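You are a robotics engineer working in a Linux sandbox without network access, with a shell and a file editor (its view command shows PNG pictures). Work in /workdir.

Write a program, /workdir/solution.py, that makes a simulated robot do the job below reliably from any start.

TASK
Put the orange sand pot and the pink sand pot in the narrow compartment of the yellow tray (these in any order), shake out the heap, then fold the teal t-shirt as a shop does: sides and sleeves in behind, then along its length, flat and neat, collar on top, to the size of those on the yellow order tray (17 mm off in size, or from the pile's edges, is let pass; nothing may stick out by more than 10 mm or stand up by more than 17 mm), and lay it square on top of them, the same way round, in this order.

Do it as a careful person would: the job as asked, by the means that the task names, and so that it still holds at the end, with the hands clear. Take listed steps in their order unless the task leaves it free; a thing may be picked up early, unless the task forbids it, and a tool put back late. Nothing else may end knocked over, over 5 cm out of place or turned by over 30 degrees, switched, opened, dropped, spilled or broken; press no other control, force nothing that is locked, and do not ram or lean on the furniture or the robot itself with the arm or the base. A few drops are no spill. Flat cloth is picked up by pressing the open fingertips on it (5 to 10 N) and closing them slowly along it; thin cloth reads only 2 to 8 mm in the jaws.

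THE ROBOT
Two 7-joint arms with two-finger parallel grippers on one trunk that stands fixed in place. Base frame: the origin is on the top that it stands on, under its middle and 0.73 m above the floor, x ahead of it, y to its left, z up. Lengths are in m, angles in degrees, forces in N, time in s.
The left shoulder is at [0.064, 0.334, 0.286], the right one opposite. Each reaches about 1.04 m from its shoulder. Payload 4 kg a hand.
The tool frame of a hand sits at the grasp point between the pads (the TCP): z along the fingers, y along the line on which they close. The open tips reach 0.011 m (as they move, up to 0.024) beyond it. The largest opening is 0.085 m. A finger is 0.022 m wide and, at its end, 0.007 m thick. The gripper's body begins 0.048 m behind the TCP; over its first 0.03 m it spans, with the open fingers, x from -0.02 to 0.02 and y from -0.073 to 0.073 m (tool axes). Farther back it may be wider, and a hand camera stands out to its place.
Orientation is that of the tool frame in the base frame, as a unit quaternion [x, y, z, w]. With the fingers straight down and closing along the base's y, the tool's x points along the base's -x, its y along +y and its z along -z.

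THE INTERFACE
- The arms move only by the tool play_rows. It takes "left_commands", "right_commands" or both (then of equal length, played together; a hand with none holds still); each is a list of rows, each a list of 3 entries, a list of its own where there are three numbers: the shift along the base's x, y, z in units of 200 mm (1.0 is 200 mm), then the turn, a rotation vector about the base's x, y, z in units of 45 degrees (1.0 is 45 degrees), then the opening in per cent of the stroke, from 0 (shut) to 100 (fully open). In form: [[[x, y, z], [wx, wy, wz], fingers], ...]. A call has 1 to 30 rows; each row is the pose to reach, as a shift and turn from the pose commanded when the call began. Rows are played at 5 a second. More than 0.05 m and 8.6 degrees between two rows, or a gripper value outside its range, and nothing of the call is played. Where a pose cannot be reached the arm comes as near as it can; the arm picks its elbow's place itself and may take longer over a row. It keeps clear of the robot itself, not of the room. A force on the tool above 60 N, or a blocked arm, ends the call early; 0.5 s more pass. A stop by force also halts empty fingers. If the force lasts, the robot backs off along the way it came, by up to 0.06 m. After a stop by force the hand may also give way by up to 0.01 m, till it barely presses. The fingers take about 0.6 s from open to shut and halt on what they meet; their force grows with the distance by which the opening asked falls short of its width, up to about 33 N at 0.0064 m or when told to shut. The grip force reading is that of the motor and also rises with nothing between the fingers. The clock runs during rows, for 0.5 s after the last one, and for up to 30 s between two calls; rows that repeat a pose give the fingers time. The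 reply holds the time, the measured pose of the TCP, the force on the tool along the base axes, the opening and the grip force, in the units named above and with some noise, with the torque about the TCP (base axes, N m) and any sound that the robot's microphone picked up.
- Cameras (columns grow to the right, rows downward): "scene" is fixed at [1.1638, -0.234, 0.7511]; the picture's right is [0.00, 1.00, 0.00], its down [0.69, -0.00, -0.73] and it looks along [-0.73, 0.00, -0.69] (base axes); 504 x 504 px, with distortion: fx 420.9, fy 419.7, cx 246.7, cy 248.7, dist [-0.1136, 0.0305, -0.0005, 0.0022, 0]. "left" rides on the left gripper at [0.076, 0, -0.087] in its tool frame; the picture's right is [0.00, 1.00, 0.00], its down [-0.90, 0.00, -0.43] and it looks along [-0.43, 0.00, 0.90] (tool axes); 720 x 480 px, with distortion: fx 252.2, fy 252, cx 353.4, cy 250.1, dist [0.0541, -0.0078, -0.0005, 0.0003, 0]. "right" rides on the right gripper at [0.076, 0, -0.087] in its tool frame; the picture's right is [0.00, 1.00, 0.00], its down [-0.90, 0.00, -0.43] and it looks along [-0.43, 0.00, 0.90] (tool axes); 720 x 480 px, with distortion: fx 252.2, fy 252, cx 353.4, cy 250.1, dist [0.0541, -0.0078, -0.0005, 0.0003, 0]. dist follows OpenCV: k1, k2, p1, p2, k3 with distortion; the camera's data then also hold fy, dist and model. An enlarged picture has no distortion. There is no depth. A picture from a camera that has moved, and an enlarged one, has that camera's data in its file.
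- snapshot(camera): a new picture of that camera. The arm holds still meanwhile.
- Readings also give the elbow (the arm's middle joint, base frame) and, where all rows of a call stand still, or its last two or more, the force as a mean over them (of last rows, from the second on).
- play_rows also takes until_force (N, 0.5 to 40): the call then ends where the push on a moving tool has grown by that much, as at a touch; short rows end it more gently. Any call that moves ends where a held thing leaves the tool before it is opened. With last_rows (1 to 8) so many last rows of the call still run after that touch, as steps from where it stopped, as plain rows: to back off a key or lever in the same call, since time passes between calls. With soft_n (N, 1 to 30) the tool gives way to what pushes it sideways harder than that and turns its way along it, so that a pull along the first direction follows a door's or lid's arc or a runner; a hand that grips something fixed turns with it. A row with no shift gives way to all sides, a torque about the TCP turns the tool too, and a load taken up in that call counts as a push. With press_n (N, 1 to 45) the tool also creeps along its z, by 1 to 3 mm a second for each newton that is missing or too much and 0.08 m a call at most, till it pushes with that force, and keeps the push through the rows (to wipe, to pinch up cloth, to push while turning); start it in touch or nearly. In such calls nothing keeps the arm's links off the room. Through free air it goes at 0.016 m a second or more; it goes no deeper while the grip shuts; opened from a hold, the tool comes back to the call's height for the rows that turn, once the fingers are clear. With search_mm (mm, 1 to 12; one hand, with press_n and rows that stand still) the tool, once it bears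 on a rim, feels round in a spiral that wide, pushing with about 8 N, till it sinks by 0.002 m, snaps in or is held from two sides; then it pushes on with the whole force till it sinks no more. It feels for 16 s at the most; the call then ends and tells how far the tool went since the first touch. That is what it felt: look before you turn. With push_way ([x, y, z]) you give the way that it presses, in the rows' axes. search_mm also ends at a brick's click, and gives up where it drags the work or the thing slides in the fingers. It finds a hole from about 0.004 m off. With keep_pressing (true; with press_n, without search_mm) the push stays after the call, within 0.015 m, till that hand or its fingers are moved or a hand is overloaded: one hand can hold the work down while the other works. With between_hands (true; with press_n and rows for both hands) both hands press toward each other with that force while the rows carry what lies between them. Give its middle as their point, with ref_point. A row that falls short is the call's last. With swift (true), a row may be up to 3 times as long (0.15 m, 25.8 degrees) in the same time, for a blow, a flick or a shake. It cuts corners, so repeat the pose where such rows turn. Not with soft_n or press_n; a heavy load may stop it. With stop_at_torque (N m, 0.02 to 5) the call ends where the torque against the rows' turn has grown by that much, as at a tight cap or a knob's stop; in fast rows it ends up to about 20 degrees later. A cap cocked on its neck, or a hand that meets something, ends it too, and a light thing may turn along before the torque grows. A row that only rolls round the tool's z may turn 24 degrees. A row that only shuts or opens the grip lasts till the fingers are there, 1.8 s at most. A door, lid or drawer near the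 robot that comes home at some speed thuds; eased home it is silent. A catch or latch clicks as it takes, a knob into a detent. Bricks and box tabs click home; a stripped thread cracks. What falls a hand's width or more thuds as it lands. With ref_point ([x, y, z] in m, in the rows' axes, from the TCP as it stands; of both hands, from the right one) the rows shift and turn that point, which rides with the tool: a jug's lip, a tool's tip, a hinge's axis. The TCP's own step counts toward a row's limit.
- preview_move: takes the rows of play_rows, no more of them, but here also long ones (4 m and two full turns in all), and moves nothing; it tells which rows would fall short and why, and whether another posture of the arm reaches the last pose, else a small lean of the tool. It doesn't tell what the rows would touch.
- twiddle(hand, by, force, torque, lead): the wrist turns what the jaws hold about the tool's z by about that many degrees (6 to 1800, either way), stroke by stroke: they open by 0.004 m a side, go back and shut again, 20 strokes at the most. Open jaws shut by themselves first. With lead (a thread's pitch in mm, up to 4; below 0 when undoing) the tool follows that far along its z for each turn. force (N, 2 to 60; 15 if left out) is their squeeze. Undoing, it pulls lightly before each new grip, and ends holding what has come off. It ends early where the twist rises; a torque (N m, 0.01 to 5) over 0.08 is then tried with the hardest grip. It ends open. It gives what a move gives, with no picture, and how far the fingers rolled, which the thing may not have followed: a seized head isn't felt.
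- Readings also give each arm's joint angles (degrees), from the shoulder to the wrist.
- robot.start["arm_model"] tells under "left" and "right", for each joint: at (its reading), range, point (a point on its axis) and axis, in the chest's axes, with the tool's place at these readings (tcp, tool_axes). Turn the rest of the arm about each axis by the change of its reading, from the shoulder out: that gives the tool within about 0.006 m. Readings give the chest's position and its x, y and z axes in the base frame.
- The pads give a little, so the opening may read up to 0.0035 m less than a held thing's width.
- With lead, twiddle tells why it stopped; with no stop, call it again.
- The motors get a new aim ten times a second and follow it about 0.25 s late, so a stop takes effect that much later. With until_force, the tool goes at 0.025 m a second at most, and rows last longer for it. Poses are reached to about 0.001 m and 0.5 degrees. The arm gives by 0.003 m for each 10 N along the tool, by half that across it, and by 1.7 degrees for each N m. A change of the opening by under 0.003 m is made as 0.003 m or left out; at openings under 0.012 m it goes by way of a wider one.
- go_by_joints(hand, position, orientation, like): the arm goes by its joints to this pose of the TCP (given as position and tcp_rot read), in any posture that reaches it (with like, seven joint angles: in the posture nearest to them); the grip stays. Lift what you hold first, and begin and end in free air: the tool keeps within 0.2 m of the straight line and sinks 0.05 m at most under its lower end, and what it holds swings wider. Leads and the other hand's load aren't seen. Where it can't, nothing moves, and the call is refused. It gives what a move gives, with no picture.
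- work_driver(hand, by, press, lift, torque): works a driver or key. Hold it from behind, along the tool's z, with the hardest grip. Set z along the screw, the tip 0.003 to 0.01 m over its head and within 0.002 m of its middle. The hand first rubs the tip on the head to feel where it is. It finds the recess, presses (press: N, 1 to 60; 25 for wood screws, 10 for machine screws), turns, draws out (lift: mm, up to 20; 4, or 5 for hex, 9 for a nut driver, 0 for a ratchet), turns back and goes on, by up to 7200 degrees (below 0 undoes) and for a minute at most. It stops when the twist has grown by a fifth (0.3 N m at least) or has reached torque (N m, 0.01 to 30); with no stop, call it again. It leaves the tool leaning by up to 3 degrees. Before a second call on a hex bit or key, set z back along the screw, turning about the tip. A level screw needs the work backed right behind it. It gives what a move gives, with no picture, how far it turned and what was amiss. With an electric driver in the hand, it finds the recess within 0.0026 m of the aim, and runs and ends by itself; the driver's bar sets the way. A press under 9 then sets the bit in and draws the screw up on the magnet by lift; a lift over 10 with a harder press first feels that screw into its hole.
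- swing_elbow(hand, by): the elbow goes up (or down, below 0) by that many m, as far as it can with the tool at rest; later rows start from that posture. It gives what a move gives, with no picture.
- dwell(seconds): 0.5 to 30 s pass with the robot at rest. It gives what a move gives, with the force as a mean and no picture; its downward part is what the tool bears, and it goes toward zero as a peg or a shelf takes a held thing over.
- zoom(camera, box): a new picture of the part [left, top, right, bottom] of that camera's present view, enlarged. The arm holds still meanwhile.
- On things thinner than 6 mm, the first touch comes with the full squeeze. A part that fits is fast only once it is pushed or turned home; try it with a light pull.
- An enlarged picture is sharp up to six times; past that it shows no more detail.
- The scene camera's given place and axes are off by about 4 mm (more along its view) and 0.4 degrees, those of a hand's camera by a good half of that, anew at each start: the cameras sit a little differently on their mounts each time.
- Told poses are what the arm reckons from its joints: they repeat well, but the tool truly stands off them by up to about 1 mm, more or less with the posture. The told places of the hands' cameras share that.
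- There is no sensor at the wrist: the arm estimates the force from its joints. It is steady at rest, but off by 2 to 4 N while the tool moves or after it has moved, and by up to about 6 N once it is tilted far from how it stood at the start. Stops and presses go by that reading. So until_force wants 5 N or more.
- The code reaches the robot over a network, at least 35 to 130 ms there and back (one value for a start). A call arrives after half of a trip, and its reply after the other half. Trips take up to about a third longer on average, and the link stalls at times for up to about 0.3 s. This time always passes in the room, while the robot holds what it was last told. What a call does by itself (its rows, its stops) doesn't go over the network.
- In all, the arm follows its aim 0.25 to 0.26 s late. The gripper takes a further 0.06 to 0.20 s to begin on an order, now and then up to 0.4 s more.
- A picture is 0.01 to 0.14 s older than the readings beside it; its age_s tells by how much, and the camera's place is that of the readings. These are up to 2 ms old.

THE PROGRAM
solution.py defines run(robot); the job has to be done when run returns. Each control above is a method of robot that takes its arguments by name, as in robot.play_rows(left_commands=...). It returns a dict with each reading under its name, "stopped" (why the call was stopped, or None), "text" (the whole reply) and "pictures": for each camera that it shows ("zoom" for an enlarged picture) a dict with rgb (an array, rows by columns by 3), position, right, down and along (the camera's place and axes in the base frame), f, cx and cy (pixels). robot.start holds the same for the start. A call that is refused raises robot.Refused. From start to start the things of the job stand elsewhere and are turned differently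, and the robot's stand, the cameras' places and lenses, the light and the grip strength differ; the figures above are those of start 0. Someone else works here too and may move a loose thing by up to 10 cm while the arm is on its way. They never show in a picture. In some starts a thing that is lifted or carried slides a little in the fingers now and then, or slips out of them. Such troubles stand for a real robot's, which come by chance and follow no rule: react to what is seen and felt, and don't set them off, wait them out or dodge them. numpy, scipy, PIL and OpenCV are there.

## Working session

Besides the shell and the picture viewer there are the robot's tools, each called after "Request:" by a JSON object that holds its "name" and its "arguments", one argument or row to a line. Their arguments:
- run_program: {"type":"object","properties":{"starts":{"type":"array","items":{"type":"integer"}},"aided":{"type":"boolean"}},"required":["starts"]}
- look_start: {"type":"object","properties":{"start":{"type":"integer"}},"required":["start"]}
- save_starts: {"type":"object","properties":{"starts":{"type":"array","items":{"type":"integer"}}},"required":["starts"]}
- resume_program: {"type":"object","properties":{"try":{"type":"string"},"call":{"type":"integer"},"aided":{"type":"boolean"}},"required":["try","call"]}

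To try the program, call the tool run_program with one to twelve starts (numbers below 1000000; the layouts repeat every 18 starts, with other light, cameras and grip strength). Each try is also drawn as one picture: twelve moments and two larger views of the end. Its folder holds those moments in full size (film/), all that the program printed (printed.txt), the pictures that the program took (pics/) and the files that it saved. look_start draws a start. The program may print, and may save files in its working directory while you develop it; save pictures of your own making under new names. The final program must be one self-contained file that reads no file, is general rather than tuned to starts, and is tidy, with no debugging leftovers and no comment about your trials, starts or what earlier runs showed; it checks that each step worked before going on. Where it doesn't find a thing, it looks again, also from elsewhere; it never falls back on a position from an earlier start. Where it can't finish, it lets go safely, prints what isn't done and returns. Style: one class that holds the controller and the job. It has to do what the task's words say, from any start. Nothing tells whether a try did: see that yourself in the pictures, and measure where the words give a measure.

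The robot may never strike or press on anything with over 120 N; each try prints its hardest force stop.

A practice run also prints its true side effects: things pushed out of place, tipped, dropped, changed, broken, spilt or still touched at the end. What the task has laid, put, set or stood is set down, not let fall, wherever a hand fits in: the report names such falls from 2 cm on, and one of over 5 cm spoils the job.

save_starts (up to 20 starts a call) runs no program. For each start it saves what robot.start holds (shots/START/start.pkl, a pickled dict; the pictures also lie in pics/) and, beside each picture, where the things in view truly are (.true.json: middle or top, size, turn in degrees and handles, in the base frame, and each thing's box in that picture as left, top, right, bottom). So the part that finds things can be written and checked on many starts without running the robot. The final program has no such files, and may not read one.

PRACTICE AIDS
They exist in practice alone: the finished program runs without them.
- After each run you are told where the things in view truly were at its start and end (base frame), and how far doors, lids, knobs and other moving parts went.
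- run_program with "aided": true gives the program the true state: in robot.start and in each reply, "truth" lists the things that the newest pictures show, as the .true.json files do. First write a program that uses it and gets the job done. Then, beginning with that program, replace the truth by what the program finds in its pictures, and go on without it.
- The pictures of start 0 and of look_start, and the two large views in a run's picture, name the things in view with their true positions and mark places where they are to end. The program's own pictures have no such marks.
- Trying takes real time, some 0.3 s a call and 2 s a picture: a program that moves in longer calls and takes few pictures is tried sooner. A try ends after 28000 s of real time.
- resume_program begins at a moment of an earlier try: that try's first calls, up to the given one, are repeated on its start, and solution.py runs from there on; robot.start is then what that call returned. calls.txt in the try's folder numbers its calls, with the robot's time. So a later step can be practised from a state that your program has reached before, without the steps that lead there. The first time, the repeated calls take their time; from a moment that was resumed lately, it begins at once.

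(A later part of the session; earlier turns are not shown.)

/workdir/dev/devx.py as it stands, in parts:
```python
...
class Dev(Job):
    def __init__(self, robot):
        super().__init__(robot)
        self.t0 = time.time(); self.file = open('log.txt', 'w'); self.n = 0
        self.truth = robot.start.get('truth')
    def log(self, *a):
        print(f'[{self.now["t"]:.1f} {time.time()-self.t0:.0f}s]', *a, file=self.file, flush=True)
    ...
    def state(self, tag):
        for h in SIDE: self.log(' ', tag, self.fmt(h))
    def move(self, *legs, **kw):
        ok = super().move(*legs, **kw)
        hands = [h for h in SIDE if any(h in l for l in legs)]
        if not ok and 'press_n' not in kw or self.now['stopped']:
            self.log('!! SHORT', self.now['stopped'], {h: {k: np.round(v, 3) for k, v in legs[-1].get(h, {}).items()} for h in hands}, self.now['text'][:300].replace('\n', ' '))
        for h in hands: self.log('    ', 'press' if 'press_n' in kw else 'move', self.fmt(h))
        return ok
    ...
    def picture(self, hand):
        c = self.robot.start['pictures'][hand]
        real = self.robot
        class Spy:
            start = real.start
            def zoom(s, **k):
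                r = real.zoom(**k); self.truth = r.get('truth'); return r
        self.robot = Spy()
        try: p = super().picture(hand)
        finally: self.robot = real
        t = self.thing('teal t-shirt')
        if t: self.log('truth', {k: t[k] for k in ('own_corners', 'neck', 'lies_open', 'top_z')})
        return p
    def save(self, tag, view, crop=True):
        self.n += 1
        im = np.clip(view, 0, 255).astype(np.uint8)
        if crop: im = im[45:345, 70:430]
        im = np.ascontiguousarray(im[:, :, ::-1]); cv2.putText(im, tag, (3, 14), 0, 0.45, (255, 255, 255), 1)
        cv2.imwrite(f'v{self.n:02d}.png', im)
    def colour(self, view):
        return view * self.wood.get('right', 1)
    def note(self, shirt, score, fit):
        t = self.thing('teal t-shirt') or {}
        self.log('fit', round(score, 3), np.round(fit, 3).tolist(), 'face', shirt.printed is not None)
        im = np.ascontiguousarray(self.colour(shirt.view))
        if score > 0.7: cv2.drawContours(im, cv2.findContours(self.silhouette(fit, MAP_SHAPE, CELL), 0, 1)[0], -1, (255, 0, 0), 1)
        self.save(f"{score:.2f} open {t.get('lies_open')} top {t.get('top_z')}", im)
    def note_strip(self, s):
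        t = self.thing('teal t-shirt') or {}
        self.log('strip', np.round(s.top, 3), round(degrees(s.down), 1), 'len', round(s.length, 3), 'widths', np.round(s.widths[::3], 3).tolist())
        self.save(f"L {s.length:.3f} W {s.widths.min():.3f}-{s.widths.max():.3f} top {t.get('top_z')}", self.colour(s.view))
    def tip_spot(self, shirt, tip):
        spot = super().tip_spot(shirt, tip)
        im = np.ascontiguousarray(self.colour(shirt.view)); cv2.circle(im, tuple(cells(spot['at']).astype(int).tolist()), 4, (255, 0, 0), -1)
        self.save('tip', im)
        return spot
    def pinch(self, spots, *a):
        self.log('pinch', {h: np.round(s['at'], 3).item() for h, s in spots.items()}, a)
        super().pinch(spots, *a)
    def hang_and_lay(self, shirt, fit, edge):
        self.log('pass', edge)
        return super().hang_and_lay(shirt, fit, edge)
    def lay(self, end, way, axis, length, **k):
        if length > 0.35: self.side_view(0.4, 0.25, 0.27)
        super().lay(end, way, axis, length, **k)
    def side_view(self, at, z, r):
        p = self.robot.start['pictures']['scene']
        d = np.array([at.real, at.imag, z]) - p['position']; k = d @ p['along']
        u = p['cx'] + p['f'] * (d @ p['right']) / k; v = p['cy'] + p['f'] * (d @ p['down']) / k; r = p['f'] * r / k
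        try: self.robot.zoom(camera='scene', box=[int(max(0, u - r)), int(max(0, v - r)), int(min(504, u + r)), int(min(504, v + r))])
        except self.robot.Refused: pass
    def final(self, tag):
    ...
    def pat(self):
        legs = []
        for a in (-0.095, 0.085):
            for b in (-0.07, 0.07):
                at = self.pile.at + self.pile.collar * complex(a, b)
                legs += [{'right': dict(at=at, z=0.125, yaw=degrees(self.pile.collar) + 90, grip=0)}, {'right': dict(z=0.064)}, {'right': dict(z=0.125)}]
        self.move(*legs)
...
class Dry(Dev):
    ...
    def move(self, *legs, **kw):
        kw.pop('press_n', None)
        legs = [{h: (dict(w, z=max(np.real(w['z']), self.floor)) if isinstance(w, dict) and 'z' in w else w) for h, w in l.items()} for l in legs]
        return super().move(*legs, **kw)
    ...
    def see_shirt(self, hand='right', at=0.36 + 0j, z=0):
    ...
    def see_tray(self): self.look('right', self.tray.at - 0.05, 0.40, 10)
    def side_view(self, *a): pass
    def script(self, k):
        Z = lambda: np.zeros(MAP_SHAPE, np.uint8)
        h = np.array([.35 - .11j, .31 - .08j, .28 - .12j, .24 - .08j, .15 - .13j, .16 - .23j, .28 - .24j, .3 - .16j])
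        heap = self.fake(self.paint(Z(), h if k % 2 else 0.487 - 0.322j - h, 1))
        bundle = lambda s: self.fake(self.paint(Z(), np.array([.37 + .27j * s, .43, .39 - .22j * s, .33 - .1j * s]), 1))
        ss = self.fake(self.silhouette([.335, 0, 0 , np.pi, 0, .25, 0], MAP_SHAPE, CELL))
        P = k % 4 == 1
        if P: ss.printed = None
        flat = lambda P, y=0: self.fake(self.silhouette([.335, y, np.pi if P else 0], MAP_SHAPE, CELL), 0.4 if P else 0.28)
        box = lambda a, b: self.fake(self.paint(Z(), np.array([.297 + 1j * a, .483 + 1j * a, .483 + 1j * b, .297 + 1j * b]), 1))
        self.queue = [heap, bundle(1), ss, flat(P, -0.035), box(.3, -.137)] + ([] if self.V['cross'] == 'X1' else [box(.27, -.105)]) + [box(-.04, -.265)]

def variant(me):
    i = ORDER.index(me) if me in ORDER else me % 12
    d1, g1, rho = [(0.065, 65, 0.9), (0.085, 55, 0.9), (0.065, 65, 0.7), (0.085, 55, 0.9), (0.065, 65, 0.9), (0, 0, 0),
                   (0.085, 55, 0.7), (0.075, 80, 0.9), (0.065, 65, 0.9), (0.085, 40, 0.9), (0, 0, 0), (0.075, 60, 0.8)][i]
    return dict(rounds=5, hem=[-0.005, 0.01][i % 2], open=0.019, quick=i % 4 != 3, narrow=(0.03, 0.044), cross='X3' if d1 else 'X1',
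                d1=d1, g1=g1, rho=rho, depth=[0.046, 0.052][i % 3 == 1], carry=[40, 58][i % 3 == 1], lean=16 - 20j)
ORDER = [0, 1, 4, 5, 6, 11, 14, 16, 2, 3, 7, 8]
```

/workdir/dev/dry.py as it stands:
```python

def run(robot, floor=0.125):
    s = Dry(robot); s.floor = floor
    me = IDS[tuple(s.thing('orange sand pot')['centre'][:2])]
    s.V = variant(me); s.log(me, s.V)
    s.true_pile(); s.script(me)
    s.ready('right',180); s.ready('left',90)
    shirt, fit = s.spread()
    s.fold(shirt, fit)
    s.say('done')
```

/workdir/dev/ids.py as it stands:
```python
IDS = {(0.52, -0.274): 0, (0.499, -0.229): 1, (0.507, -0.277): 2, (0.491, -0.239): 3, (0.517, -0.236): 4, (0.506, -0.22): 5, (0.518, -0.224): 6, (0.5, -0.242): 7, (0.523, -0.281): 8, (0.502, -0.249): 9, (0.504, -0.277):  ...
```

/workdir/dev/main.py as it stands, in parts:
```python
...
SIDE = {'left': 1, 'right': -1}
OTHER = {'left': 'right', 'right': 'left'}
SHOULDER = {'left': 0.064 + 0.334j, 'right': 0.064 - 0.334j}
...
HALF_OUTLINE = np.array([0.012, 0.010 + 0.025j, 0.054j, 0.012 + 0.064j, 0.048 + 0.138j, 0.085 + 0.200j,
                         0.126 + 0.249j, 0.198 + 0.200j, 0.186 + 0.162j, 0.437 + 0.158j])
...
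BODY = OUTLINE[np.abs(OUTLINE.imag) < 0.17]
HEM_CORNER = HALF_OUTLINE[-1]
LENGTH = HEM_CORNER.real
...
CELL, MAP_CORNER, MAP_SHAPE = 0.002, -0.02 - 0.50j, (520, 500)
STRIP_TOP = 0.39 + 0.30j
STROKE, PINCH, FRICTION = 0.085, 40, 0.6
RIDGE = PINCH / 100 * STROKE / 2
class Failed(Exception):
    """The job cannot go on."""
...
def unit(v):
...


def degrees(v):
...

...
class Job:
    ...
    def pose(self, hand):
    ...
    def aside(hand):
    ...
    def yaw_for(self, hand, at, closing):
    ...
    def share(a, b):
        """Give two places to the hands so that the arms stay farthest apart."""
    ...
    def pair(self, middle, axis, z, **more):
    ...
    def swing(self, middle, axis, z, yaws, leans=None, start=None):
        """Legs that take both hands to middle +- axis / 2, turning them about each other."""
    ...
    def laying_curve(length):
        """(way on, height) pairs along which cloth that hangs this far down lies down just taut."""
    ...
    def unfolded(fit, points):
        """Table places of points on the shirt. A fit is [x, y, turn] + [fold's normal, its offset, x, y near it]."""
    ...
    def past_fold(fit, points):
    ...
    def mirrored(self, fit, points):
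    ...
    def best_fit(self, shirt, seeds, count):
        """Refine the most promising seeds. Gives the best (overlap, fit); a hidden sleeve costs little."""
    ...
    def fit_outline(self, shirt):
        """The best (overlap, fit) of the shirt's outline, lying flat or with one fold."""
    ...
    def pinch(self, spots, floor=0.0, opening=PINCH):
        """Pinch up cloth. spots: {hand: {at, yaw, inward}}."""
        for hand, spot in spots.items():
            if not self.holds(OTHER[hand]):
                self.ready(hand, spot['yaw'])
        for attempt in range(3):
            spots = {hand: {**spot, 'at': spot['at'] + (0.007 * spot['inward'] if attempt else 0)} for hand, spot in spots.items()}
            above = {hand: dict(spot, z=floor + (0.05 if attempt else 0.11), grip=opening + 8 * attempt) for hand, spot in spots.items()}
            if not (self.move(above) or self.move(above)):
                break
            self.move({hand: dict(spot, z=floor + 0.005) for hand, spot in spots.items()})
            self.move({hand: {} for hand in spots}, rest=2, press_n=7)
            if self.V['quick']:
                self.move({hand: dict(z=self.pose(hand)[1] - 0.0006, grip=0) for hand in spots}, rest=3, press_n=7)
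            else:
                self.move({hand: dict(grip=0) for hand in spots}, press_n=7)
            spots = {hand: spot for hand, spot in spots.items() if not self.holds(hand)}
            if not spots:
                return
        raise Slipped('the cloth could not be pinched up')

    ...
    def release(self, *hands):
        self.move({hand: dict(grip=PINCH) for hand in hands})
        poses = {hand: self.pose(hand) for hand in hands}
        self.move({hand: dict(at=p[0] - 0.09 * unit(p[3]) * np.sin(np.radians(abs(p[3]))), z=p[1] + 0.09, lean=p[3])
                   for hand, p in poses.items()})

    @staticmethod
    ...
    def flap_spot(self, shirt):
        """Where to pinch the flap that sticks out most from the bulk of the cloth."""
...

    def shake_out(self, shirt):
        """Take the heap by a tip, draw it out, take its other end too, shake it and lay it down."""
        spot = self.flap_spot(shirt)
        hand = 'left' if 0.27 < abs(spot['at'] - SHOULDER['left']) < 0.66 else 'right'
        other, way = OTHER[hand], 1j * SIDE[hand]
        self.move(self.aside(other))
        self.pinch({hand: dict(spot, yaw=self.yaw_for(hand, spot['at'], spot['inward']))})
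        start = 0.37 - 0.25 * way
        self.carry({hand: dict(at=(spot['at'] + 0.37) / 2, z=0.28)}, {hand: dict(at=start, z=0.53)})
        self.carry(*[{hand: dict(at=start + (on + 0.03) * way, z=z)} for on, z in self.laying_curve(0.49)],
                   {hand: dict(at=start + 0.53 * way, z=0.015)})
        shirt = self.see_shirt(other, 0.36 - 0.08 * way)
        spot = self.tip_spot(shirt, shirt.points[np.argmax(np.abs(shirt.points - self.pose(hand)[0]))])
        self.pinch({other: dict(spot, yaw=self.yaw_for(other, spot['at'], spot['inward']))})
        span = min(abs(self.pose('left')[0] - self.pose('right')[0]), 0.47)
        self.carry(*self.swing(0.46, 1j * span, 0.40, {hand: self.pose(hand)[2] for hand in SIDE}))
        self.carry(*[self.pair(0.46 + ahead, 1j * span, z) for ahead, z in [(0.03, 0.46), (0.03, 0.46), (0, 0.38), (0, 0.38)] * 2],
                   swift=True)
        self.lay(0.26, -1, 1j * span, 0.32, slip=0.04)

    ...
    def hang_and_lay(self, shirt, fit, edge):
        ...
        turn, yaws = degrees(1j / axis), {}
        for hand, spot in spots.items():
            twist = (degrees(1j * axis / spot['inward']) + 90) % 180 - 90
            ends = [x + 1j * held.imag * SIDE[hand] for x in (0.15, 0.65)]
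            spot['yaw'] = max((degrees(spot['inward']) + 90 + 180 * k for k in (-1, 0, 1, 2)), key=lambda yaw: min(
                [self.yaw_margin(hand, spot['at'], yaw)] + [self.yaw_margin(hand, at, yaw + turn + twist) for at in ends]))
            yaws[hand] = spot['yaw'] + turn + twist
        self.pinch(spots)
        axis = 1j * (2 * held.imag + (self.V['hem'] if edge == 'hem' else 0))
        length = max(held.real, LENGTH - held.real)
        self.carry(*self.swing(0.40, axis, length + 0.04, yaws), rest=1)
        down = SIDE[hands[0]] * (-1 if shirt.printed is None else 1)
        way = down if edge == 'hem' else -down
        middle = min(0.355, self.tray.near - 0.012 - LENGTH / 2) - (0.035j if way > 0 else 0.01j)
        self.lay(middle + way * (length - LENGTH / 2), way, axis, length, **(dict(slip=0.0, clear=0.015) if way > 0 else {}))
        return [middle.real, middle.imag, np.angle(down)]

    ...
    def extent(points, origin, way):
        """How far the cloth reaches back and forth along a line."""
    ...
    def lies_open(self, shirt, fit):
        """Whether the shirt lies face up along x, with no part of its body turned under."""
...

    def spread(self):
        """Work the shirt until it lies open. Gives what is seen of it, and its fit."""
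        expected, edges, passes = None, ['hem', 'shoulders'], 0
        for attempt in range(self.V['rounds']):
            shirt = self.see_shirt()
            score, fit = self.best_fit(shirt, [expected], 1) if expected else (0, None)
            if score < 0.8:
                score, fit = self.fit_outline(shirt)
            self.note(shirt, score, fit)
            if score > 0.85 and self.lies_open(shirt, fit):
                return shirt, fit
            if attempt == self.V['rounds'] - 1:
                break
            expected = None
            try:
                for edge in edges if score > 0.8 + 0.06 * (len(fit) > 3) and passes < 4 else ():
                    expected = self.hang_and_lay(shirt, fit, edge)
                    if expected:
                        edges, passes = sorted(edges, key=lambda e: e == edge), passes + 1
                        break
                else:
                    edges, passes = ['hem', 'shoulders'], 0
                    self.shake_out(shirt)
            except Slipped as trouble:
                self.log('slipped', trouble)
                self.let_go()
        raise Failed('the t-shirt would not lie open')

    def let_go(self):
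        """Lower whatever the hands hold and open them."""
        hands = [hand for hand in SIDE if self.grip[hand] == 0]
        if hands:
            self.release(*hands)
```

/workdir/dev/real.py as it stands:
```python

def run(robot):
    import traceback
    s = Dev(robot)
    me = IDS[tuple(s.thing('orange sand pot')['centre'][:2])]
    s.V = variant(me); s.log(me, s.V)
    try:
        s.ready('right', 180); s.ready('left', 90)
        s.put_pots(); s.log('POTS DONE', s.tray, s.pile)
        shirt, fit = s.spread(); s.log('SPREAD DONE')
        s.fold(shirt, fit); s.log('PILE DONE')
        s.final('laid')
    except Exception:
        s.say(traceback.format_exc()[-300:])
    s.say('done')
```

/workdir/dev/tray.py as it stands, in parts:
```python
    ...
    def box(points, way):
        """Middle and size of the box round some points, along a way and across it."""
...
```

View /tmp/m.png

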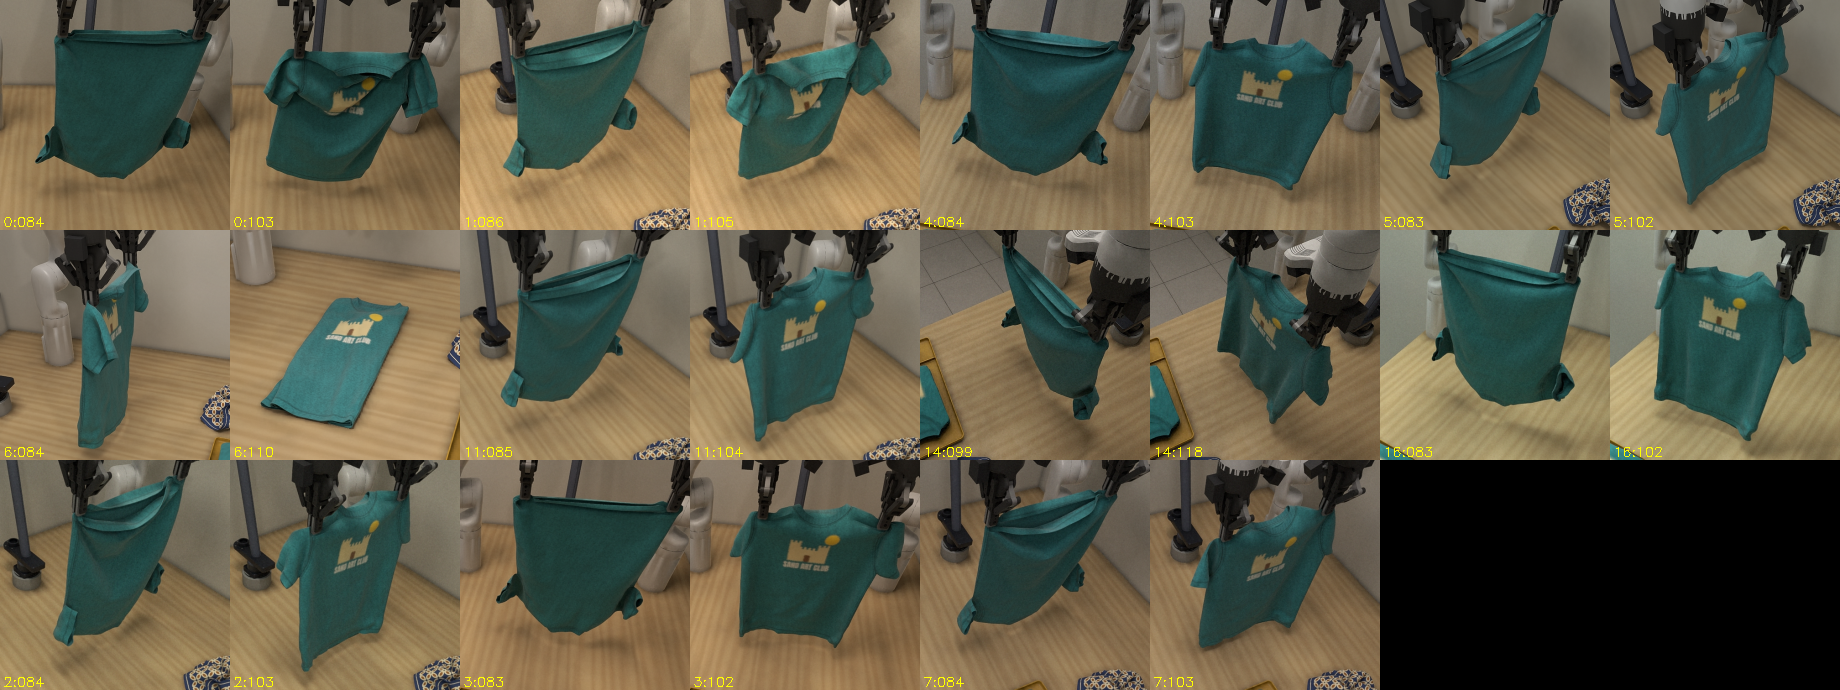

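```bash
cd /workdir/dev; cp main.py main_012.py; python3 - <<'E'
s=open('main.py').read()
s=s.replace("""            if self.V['quick']:
                self.move({hand: dict(z=self.pose(hand)[1] - 0.0006, grip=0) for hand in spots}, rest=3, press_n=7)
            else:
                self.move({hand: dict(grip=0) for hand in spots}, press_n=7)
""","""            self.move({hand: dict(grip=0) for hand in spots}, press_n=7)
""")
s=s.replace("STRIP_TOP = 0.39 + 0.30j","STRIP_TOP = 0.39 + 0.37j")
s=s.replace("HEM_CORNER = HALF_OUTLINE[-1]","SLEEVE_TIP, HEM_CORNER = HALF_OUTLINE[6], HALF_OUTLINE[-1]")
a=s.index("    def shake_out(self, shirt):"); b=s.index("    def lay(self, end")
s=s[:a]+'''    def take_ends(self, shirt):
        """Take the heap by a tip, draw it out over the table, and take its other end too."""
        spot = self.flap_spot(shirt)
        hand = 'left' if 0.27 < abs(spot['at'] - SHOULDER['left']) < 0.66 else 'right'
        other, way = OTHER[hand], 1j * SIDE[hand]
        self.move(self.aside(other))
        self.pinch({hand: dict(spot, yaw=self.yaw_for(hand, spot['at'], spot['inward']))})
        start = 0.37 - 0.25 * way
        self.carry({hand: dict(at=(spot['at'] + 0.37) / 2, z=0.28)}, {hand: dict(at=start, z=0.53)})
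        self.carry(*[{hand: dict(at=start + (on + 0.03) * way, z=z)} for on, z in self.laying_curve(0.49)],
                   {hand: dict(at=start + 0.53 * way, z=0.015)})
        shirt = self.see_shirt(other, 0.36 - 0.08 * way)
        spot = self.tip_spot(shirt, shirt.points[np.argmax(np.abs(shirt.points - self.pose(hand)[0]))])
        self.pinch({other: dict(spot, yaw=self.yaw_for(other, spot['at'], spot['inward']))})

    def take_sleeves(self, shirt, fit):
        """Take both sleeves, if they lie well apart."""
        tips = self.unfolded(fit, np.array([SLEEVE_TIP, SLEEVE_TIP.conjugate()]))
        if len(fit) > 3:
            tips = np.where(self.past_fold(fit, tips) > 0, self.mirrored(fit, tips), tips)
        spots = [self.tip_spot(shirt, shirt.points[np.argmin(np.abs(shirt.points - tip))]) for tip in tips]
        if abs(spots[0]['at'] - spots[1]['at']) < 0.25:
            return False
        self.pinch({hand: dict(spot, yaw=self.yaw_for(hand, spot['at'], spot['inward']))
                    for hand, spot in zip(self.share(spots[0]['at'], spots[1]['at']), spots)})
        return True

    def shake_out(self):
        """Lift what both hands hold, shake it and lay it down."""
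        span = np.clip(abs(self.pose('left')[0] - self.pose('right')[0]), 0.16, 0.47)
        self.carry(*self.swing(0.46, 1j * span, 0.40, {hand: self.pose(hand)[2] for hand in SIDE}))
        self.carry(*[self.pair(0.46 + ahead, 1j * span, z) for ahead, z in [(0.03, 0.46), (0.03, 0.46), (0, 0.38), (0, 0.38)] * 2],
                   swift=True)
        self.lay(0.26, -1, 1j * span, 0.32, slip=0.04)

'''+s[b:]
s=s.replace("""        axis = 1j * (2 * held.imag + (self.V['hem'] if edge == 'hem' else 0))
""","""        axis = 2j * held.imag
""")
s=s.replace("""        down = SIDE[hands[0]] * (-1 if shirt.printed is None else 1)
""","""        print_may_be_covered = len(fit) > 3 and edge == 'hem'
        down = SIDE[hands[0]] * (1 if shirt.printed is not None or print_may_be_covered else -1)
""")
a=s.index("    def spread(self):"); b=s.index("    def let_go(self):")
s=s[:a]+'''    def spread(self):
        """Work the shirt until it lies open. Gives what is seen of it, and its fit."""
        expected, passes = None, []
        for attempt in range(self.V['rounds']):
            shirt = self.see_shirt()
            score, fit = self.best_fit(shirt, [expected], 1) if expected else (0, None)
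            if score < 0.8:
                score, fit = self.fit_outline(shirt)
            self.note(shirt, score, fit)
            if score > 0.85 and self.lies_open(shirt, fit):
                return shirt, fit
            if attempt == self.V['rounds'] - 1:
                break
            known = score > 0.8 + 0.06 * (len(fit) > 3) and len(passes) < 6
            edges = ['shoulders', 'hem'] if passes[-1:] == ['hem'] and shirt.printed is not None else ['hem', 'shoulders']
            expected = None
            try:
                for edge in edges if known else ():
                    expected = self.hang_and_lay(shirt, fit, edge)
                    if expected:
                        passes.append(edge)
                        break
                else:
                    if not (known and 'sleeves' not in passes and self.take_sleeves(shirt, fit)):
                        passes, known = [], False
                        self.take_ends(shirt)
                    passes += ['sleeves'] * known
                    self.shake_out()
            except Slipped as trouble:
                self.log('slipped', trouble)
                self.let_go()
        raise Failed('the t-shirt would not lie open')

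'''+s[b:]
open('main.py','w').write(s)
E
cat > fold3.py <<'E'

    # ---------------------------------------------------------------- folding

    def fold_sides(self, shirt, fit):
        """Hang the shirt from one side's fold line, and lay it down to and fro, collar to the left.

        The far side goes down first, the middle on top of it, and the near side trails under.
        """
        down, half = np.exp(1j * fit[2]), self.pile.size.imag / 2
        line = self.unfolded(fit, LENGTH / 2 + 1j * (half - 0.012))
        ends = line + down * (self.extent(shirt.points, line, down) + [0.024, -0.02] + 1j * np.array([0.012, 0.008]))
        yaw = degrees(1j * down) % 180 + 90
        self.pinch({hand: dict(at=at, yaw=yaw, inward=side * down) for (hand, side), at in zip(SIDE.items(), ends)})
        axis = 1j * (abs(ends[0] - ends[1]) + 0.008)
        edge = STRIP_TOP - 0.045j - axis / 2 + half
        self.carry(*self.swing(edge, axis, 0.36, {hand: yaw + degrees(-1j / down) for hand in SIDE}), rest=1)
        self.state('hung')

        def path(hand):
            width = 2 * half - self.V['narrow'][hand == 'right']
            turn = edge + SIDE[hand] * axis / 2 - RIDGE - width
            back = [(0, width, 0), (width - 0.065, 0.05, -10), (width - 0.012, 0.035, -20)]
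            if self.V['taut']:
                back = [(on, z + 0.005, -20 * on / width) for on, z in self.laying_curve(width)[:-1]]
            return [dict(at=turn + on, z=z, lean=lean) for on, z, lean in (
                (0.12, 0.33, 0), (0.01, 0.25, 0), (-0.06, width + self.V['dip'], 0), *back, (width, 0.01, -20))]
        self.carry(*[dict(zip(SIDE, leg)) for leg in zip(*map(path, SIDE))], step=0.035)
        self.state('sides')
        self.release(*SIDE)

    def see_strip(self, hand, at):
        """The shirt with its sides in: the middle of its collar end, the way down, its length and widths."""
        strip = self.see_shirt(hand, at, 0.012)
        top, down = strip.points.mean(), -1j
        for _ in range(3):
            along = ((strip.points - top) / down).real
            top, length = top + down * (along.min() - CELL / 2), np.ptp(along) + CELL
            depths = np.arange(0.045, length - 0.02, 0.01)
            edges = np.array([self.extent(strip.points, top + depth * down, 1j * down) for depth in depths])
            slope, offset = np.polyfit(depths, edges.mean(1), 1)
            top, down = top + 1j * down * offset, down * unit(1 + 1j * slope)
        strip.top, strip.down, strip.length, strip.widths = top, down, length, np.ptp(edges, axis=1)
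        self.note_strip(strip)
        return strip

    def pinch_across(self, strip, depth, inset, opening, far='left', apart=12):
        """Pinch both long edges at a depth below the collar. Gives a function that makes legs from there."""
        across, line = 1j * strip.down, strip.top + depth * strip.down
        ends = line + across * (self.extent(strip.points, line, across) + [inset, -inset])
        leans = {far: -apart * across, OTHER[far]: apart * across}
        self.pinch({far: dict(at=ends[1], yaw=degrees(across) + 180, inward=-across, lean=leans[far]),
                    OTHER[far]: dict(at=ends[0], yaw=degrees(across) + 180 + 180 * SIDE[far], inward=across, lean=leans[OTHER[far]])},
                   0.004, opening)
        self.middle, self.axis = middle, axis = ends.mean(), SIDE[far] * (ends[1] - ends[0] + 0.004 * across)
        return lambda on, z, tilt=0: self.pair(middle + on * strip.down, axis, z, lean={hand: leans[hand] - tilt * strip.down for hand in SIDE})

    def turn_hem_under(self, strip, depth, opening):
        """Turn the last few centimetres under, so that the sides never hang free and spring open."""
        leg = self.pinch_across(strip, strip.length - depth, self.V['in1'], opening)
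        free = depth - opening / 100 * STROKE / 2
        self.carry(leg(-0.02, free + 0.02), leg(-0.005, 0.8 * free, 8), leg(free - 0.01, 0.026, 20), leg(free + 0.005, 0.012, 20), step=self.V['step1'])
        self.state('hem under')
        self.release(*SIDE)

    def fold_length(self, strip, whole):
        """Lift the fold line over the tucked hem, and lay both halves down together."""
        depth = self.pile.size.real + 0.008
        leg = self.pinch_across(strip, depth, self.V['in2'], PINCH)
        hem, free, high = 2 * strip.length - whole - depth, whole - depth - RIDGE, self.V['high']
        curve = [(hem + on + self.V['drag'], z) for on, z in self.laying_curve(free)]
        start = np.interp(-high, [-z for on, z in curve], [on for on, z in curve])
        self.carry(leg(0.012, 0.055), leg(0.045, 0.8 * high), leg(hem + 0.04, high), leg(max(start, hem + 0.05), high), step=0.035)
        self.side_view(self.middle + 0.1 * strip.down, 0.06, 0.18)
        self.carry(*[leg(on, z) for on, z in curve if 0.03 < z < high], leg(hem + free + self.V['drag'] - 0.005, 0.034),
                   leg(hem + free + self.V['drag'] + 0.005, 0.016), step=0.035)
        self.state('folded')
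        self.release(*SIDE)

    def end_to_pile(self, pack):
        """Carry the pack by its open end, and lay it on the pile from its fold on."""
        depth, ridge = 0.058, self.V['carry'] / 100 * STROKE / 2
        self.pinch_across(pack, depth, 0.03, self.V['carry'], 'right', 10)
        middle, axis = self.middle, self.axis
        length = pack.length - depth - ridge
        self.carry(self.pair(middle + 0.02 * pack.down, axis, self.pile.top + length + 0.03, lean={'left': 12 - 12j, 'right': -9}), step=0.04)
        self.side_view(middle, 0.13, 0.18)
        turn = -self.pile.collar / pack.down
        end = self.pile.at + (middle - pack.top - pack.down * pack.length / 2) * turn - self.pile.collar * ridge
        self.lay(end, self.pile.collar, axis * turn, length, slip=0.012, clear=0.015, level=self.pile.top + 0.005,
                 yaw={'left': degrees(self.pile.collar) - 90, 'right': degrees(self.pile.collar) + 90},
                 lean={'left': 24 - 20j, 'right': 0})

    def side_to_pile(self, pack, side):
        """Take the pack by a long side, and draw it onto the pile."""
        across, opening = 1j * pack.down, self.V['carry']
        ridge, spots = opening / 100 * STROKE / 2, {}
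        for hand, depth in (('left', self.V['depth']), ('right', pack.length - 0.028)):
            line = pack.top + depth * pack.down
            edge = line + across * self.extent(pack.points, line, across)[int(side > 0)]
            spots[hand] = dict(at=edge - side * across * (ridge + self.V['margin']), inward=-side * across,
                               yaw=degrees(across) + 180 + 90 * SIDE[hand], lean=self.V['tilt'] * across)
        self.pinch(spots, 0.008, opening)
        self.state('pack held')
        middle, axis = (spots['left']['at'] + spots['right']['at']) / 2, spots['left']['at'] - spots['right']['at']
        turn, way = -self.pile.collar / pack.down, -1j * self.pile.collar
        end = self.pile.at + (middle - pack.top - pack.down * pack.length / 2) * turn - side * way * ridge
        yaws = {hand: spot['yaw'] + degrees(turn) for hand, spot in spots.items()}
        top = self.pile.top
        if side > 0:
            self.carry(self.pair(middle + 0.02 * across, axis, 0.05, lean=dict.fromkeys(SIDE, self.V['tilt'] * across)),
                       self.pair(end - 0.17 * way, axis * turn, top + self.V['over'], yaw=yaws, lean=dict.fromkeys(SIDE, self.V['tilt'] * way)), step=0.03)
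            self.side_view(end - 0.22 * way, 0.05, 0.18)
            self.carry(*[self.pair(end - back * way, axis * turn, top + z, lean=dict.fromkeys(SIDE, self.V['tilt'] * way))
                         for back, z in ((0.04, self.V['over']), (0, 0.016))], step=0.03)
        else:
            length = np.median(pack.widths) - 2 * ridge - self.V['margin']
            self.carry(self.pair(middle + 0.04 * across, axis, top + length + 0.03), step=0.04)
            self.side_view(middle, 0.13, 0.18)
            touch = end + way * (length + 0.012)
            self.carry(self.pair(touch + 0.02 * way, axis * turn, top + length + 0.025, yaw=yaws), rest=2)
            self.carry(*[self.pair(touch - way * (on + 0.012 * min(1, 3 * on / length)), axis * turn, top + 0.008 + z) for on, z in self.laying_curve(length)],
                       self.pair(end, axis * turn, top + 0.016), step=0.035)
        self.state('on pile')
        self.side_view(self.pile.at, 0.06, 0.17)
        poses = {hand: self.pose(hand) for hand in SIDE}
        tilts = {hand: np.radians((p[3] / way).real) for hand, p in poses.items()}
        self.move({hand: dict(at=p[0] + side * way * ridge * np.cos(tilts[hand]), z=p[1] + max(0, side * ridge * np.sin(tilts[hand])) + 0.003,
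                              lean=p[3], grip=opening) for hand, p in poses.items()}, step=0.01)
        self.withdraw(*SIDE)

    def fold(self, shirt, fit):
        self.fold_sides(shirt, fit)
        strip = self.see_strip('left', STRIP_TOP - 0.22j)
        self.side_view(strip.top + strip.down * 0.22, 0.01, 0.24)
        whole, depth, opening = strip.length, self.V['d1'], self.V['g1']
        for attempt in range(2):
            self.turn_hem_under(strip, depth + 0.01 * attempt, opening)
            strip = self.see_strip('left', STRIP_TOP - 0.25j)
            if strip.length < whole - 0.04:
                break
        self.fold_length(strip, whole)
        self.see_tray()
        pack = self.see_strip('right', STRIP_TOP - 0.47j)
        self.side_view(pack.top + pack.down * 0.11, 0.02, 0.16)
        if self.V['side']:
            self.side_to_pile(pack, self.V['side'])
        else:
            self.end_to_pile(pack)
E
python3 - <<'E'
s=open('/workdir/dev/main.py').read()
s=s.replace("""        self.move({hand: dict(grip=PINCH) for hand in hands})
        poses =""","""        self.move({hand: dict(grip=PINCH) for hand in hands})
        self.withdraw(*hands)

    def withdraw(self, *hands):
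        poses =""")
open('/workdir/dev/main.py','w').write(s)
s=open('/workdir/dev/devx.py').read()
a=s.index("def variant(me):")
s=s[:a]+'''def variant(me):
    i = ORDER.index(me) if me in ORDER else me % 12
    in1, d1, g1, step1 = [(0.04, 0.085, 55, 0.04), (0.03, 0.085, 55, 0.04), (0.045, 0.095, 45, 0.04), (0.04, 0.085, 55, 0.02)][i % 4]
    high, drag = [(0.125, 0.01), (0.14, 0.015), (0.155, 0.015)][i % 3]
    side = [1, 1, 1, -1, 1, 0, 1, 1, -1, 1, 0, 1][i]
    carry, margin, tilt = [(60, 0.006, 0), (70, -0.004, 0), (60, 0.006, 15), (60, 0.006, 0), (50, 0.004, 0), (58, 0, 0),
                           (80, -0.01, 10), (70, 0.004, 10), (70, -0.004, 0), (60, -0.004, 15), (70, 0, 0), (70, 0.004, 0)][i]
    return dict(rounds=7, open=0.019, narrow=(0.03, 0.044), taut=i // 2 % 3 > 0, dip=[0.01, 0.01, -0.012][i // 2 % 3], in1=in1, d1=d1, g1=g1, step1=step1,
                in2=[0.02, 0.035][i // 3 % 2], high=high, drag=drag, side=side, carry=carry, margin=margin, tilt=tilt, depth=0.058, over=[0.035, 0.055][i % 2])
ORDER = [0, 1, 4, 5, 6, 11, 14, 16, 2, 3, 7, 8]
'''
s=s.replace("for k in ('own_corners', 'neck', 'lies_open', 'top_z')})","for k in ('own_corners', 'neck', 'lies_open', 'top_z')}, t['centre'][2])")
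s=s.replace("""        for a in (-0.095, 0.085):
            for b in (-0.07, 0.07):""","""        for a in (-0.08, 0, 0.06):
            for b in (-0.065, 0.065):""").replace("dict(z=0.064)","dict(z=0.06)").replace("z=0.125","z=0.11")
s=s.replace("box(.3, -.137)] + ([] if self.V['cross'] == 'X1' else [box(.27, -.105)]) + [box(-.04, -.265)]","box(.365, -.072), box(.285, -.08), box(-.01, -.235)]")
s=s.replace("        if length > 0.35: self.side_view(0.4, 0.25, 0.27)\n","")
s=s.replace("view * self.wood.get('right', 1)","view * self.wood.get(self.cam, 1)").replace("        c = self.robot.start['pictures'][hand]\n","        self.cam = hand\n").replace("self.n = 0\n","self.n = 0; self.cam = 'right'\n",1)
s=s.replace("im = im[45:345, 70:430]","im = im[45:345, 70:450]")
open('/workdir/dev/devx.py','w').write(s)
s=open('/workdir/dev/real.py').read()
s=s.replace("s.final('laid')","s.final('laid'); s.pat(); s.final('patted')")
open('/workdir/dev/real.py','w').write(s)
E
cat t5.py; cat main.py tray.py fold3.py ids.py devx.py dry.py > ../solution.py; python3 t5.py 0 1 5 11 2>&1 | tail -30
```

```text
import sys,os; sys.path[:0]=['/workdir','/workdir/dev']; os.chdir('/workdir/tmp')
import solution as S, mock
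for i in map(int,sys.argv[1:]):
    print('=====',i); m=mock.Mock(i); S.run(m,0.0); print(m.st['t'],m.n); os.system('grep -E "] pass|SHORT|strip|refit" log.txt | cut -c1-200')
===== 0
  !! 35 ['lay', 'carry'] {'wall': (array([0.092, 0.106, 0.459]), array([0.05, 0.41, 0.7 ]), array([0.09, 0.11, 0.77]))}
  !! 36 ['lay', 'carry'] {'wall': (array([0.115, 0.106, 0.444]), array([0.05, 0.41, 0.7 ]), array([0.11, 0.11, 0.75]))}
  !! 64 ['see_shirt', 'look'] {'q7right': (array([ 0.4  , -0.34 ,  0.224]), -170)}
done
[44.8 1s] pass hem
[87.4 2s] strip (0.391+0.367j) -90.0 len 0.44 widths [0.188, 0.188, 0.188, 0.188, 0.188, 0.188, 0.188, 0.188, 0.188, 0.188, 0.188, 0.188, 0.188]
[101.0 2s] strip (0.391+0.287j) -90.0 len 0.368 widths [0.188, 0.188, 0.188, 0.188, 0.188, 0.188, 0.188, 0.188, 0.188, 0.188, 0.188]
[123.8 2s] strip (0.391-0.009j) -90.0 len 0.226 widths [0.188, 0.188, 0.188, 0.188, 0.188, 0.188]
135.99999999999997 93
===== 1
  !! 35 ['lay', 'carry'] {'wall': (array([0.092, 0.106, 0.459]), array([0.05, 0.41, 0.7 ]), array([0.09, 0.11, 0.77]))}
  !! 36 ['lay', 'carry'] {'wall': (array([0.115, 0.106, 0.444]), array([0.05, 0.41, 0.7 ]), array([0.11, 0.11, 0.75]))}
Traceback (most recent call last):
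  File "/workdir/dev/t5.py", line 4, in <module>
    print('=====',i); m=mock.Mock(i); S.run(m,0.0); print(m.st['t'],m.n); os.system('grep -E "] pass|SHORT|strip|refit" log.txt | cut -c1-200')
                                      ~~~~~^^^^^^^
  File "/workdir/solution.py", line 976, in run
    shirt, fit = s.spread()
                 ~~~~~~~~^^
  File "/workdir/solution.py", line 562, in spread
    self.take_ends(shirt)
    ~~~~~~~~~~~~~~^^^^^^^
  File "/workdir/solution.py", line 436, in take_ends
    shirt = self.see_shirt(other, 0.36 - 0.08 * way)
  File "/workdir/solution.py", line 944, in see_shirt
    return self.queue.pop(0)
           ~~~~~~~~~~~~~~^^^
IndexError: pop from empty list
```

```bash
cd /workdir/dev; sed -i 's/P = k % 4 == 1/P = False/' devx.py; cat main.py tray.py fold3.py ids.py devx.py dry.py > ../solution.py; python3 t5.py 1 4 5 6 11 14 2>&1 | grep -v -E "strip|wall" | tail -40; grep -E "pack held|on pile|hem under|folded" ../tmp/log.txt | cut -c1-170
```

```text
===== 1
  !! 64 ['see_shirt', 'look'] {'q7right': (array([ 0.4  , -0.34 ,  0.224]), -170)}
done
[43.8 1s] pass hem
134.59999999999997 93
===== 4
  !! 64 ['see_shirt', 'look'] {'q7right': (array([ 0.4  , -0.34 ,  0.224]), -170)}
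done
[44.8 1s] pass hem
136.39999999999998 93
===== 5
  !! 64 ['see_shirt', 'look'] {'q7right': (array([ 0.4  , -0.34 ,  0.224]), -170)}
done
[43.8 1s] pass hem
139.19999999999996 94
===== 6
  !! 64 ['see_shirt', 'look'] {'q7right': (array([ 0.4  , -0.34 ,  0.224]), -170)}
done
[44.8 1s] pass hem
136.39999999999998 93
===== 11
  !! 64 ['see_shirt', 'look'] {'q7right': (array([ 0.4  , -0.34 ,  0.224]), -170)}
done
[43.8 1s] pass hem
138.4 94
===== 14
  !! 64 ['see_shirt', 'look'] {'q7right': (array([ 0.4  , -0.34 ,  0.224]), -170)}
done
[44.8 1s] pass hem
136.0 93
[95.0 2s]   hem under l (0.442,-0.059,0.0120) yaw 180 lean (-12,20) gap 0.004 F [0.0, 0.0, 0.0] q [44, 30, 7, 53, -4, 96, 142] el [0.22, 0.19, 0.65]
[95.0 2s]   hem under r (0.340,-0.059,0.0120) yaw 360 lean (12,20) gap 0.004 F [0.0, 0.0, 0.0] q [23, 14, 56, 93, -12, 79, -145] el [0.16, -0.3, 0.69]
[111.0 2s]   folded l (0.467,-0.210,0.0160) yaw 180 lean (-11,-2) gap 0.004 F [0.0, 0.0, 0.0] q [44, 30, 7, 53, -4, 96, 142] el [0.22, 0.19, 0.65]
[111.0 2s]   folded r (0.315,-0.210,0.0160) yaw 360 lean (8,-2) gap 0.004 F [0.0, 0.0, 0.0] q [23, 14, 56, 93, -12, 79, -145] el [0.16, -0.3, 0.69]
[129.4 2s]   pack held l (0.461,-0.067,0.0130) yaw 270 lean (10,-0) gap 0.004 F [0.0, 0.0, 0.0] q [44, 30, 7, 53, -4, 96, 142] el [0.22, 0.19, 0.65]
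[129.4 2s]   pack held r (0.461,-0.207,0.0130) yaw 90 lean (10,-0) gap 0.004 F [0.0, 0.0, 0.0] q [23, 14, 56, 93, -12, 79, -145] el [0.16, -0.3, 0.69]
[133.4 2s]   on pile l (0.775,-0.062,0.0620) yaw 265 lean (19,-6) gap 0.004 F [0.0, 0.0, 0.0] q [44, 30, 7, 53, -4, 96, 142] el [0.22, 0.19, 0.65]
[133.4 2s]   on pile r (0.763,-0.201,0.0620) yaw 85 lean (10,-1) gap 0.004 F [0.0, 0.0, 0.0] q [23, 14, 56, 93, -12, 79, -145] el [0.16, -0.3, 0.69]
```

```bash
cd /workdir/dev; cat main.py tray.py fold3.py ids.py devx.py real.py > ../solution.py
```

```text
(no output)
```

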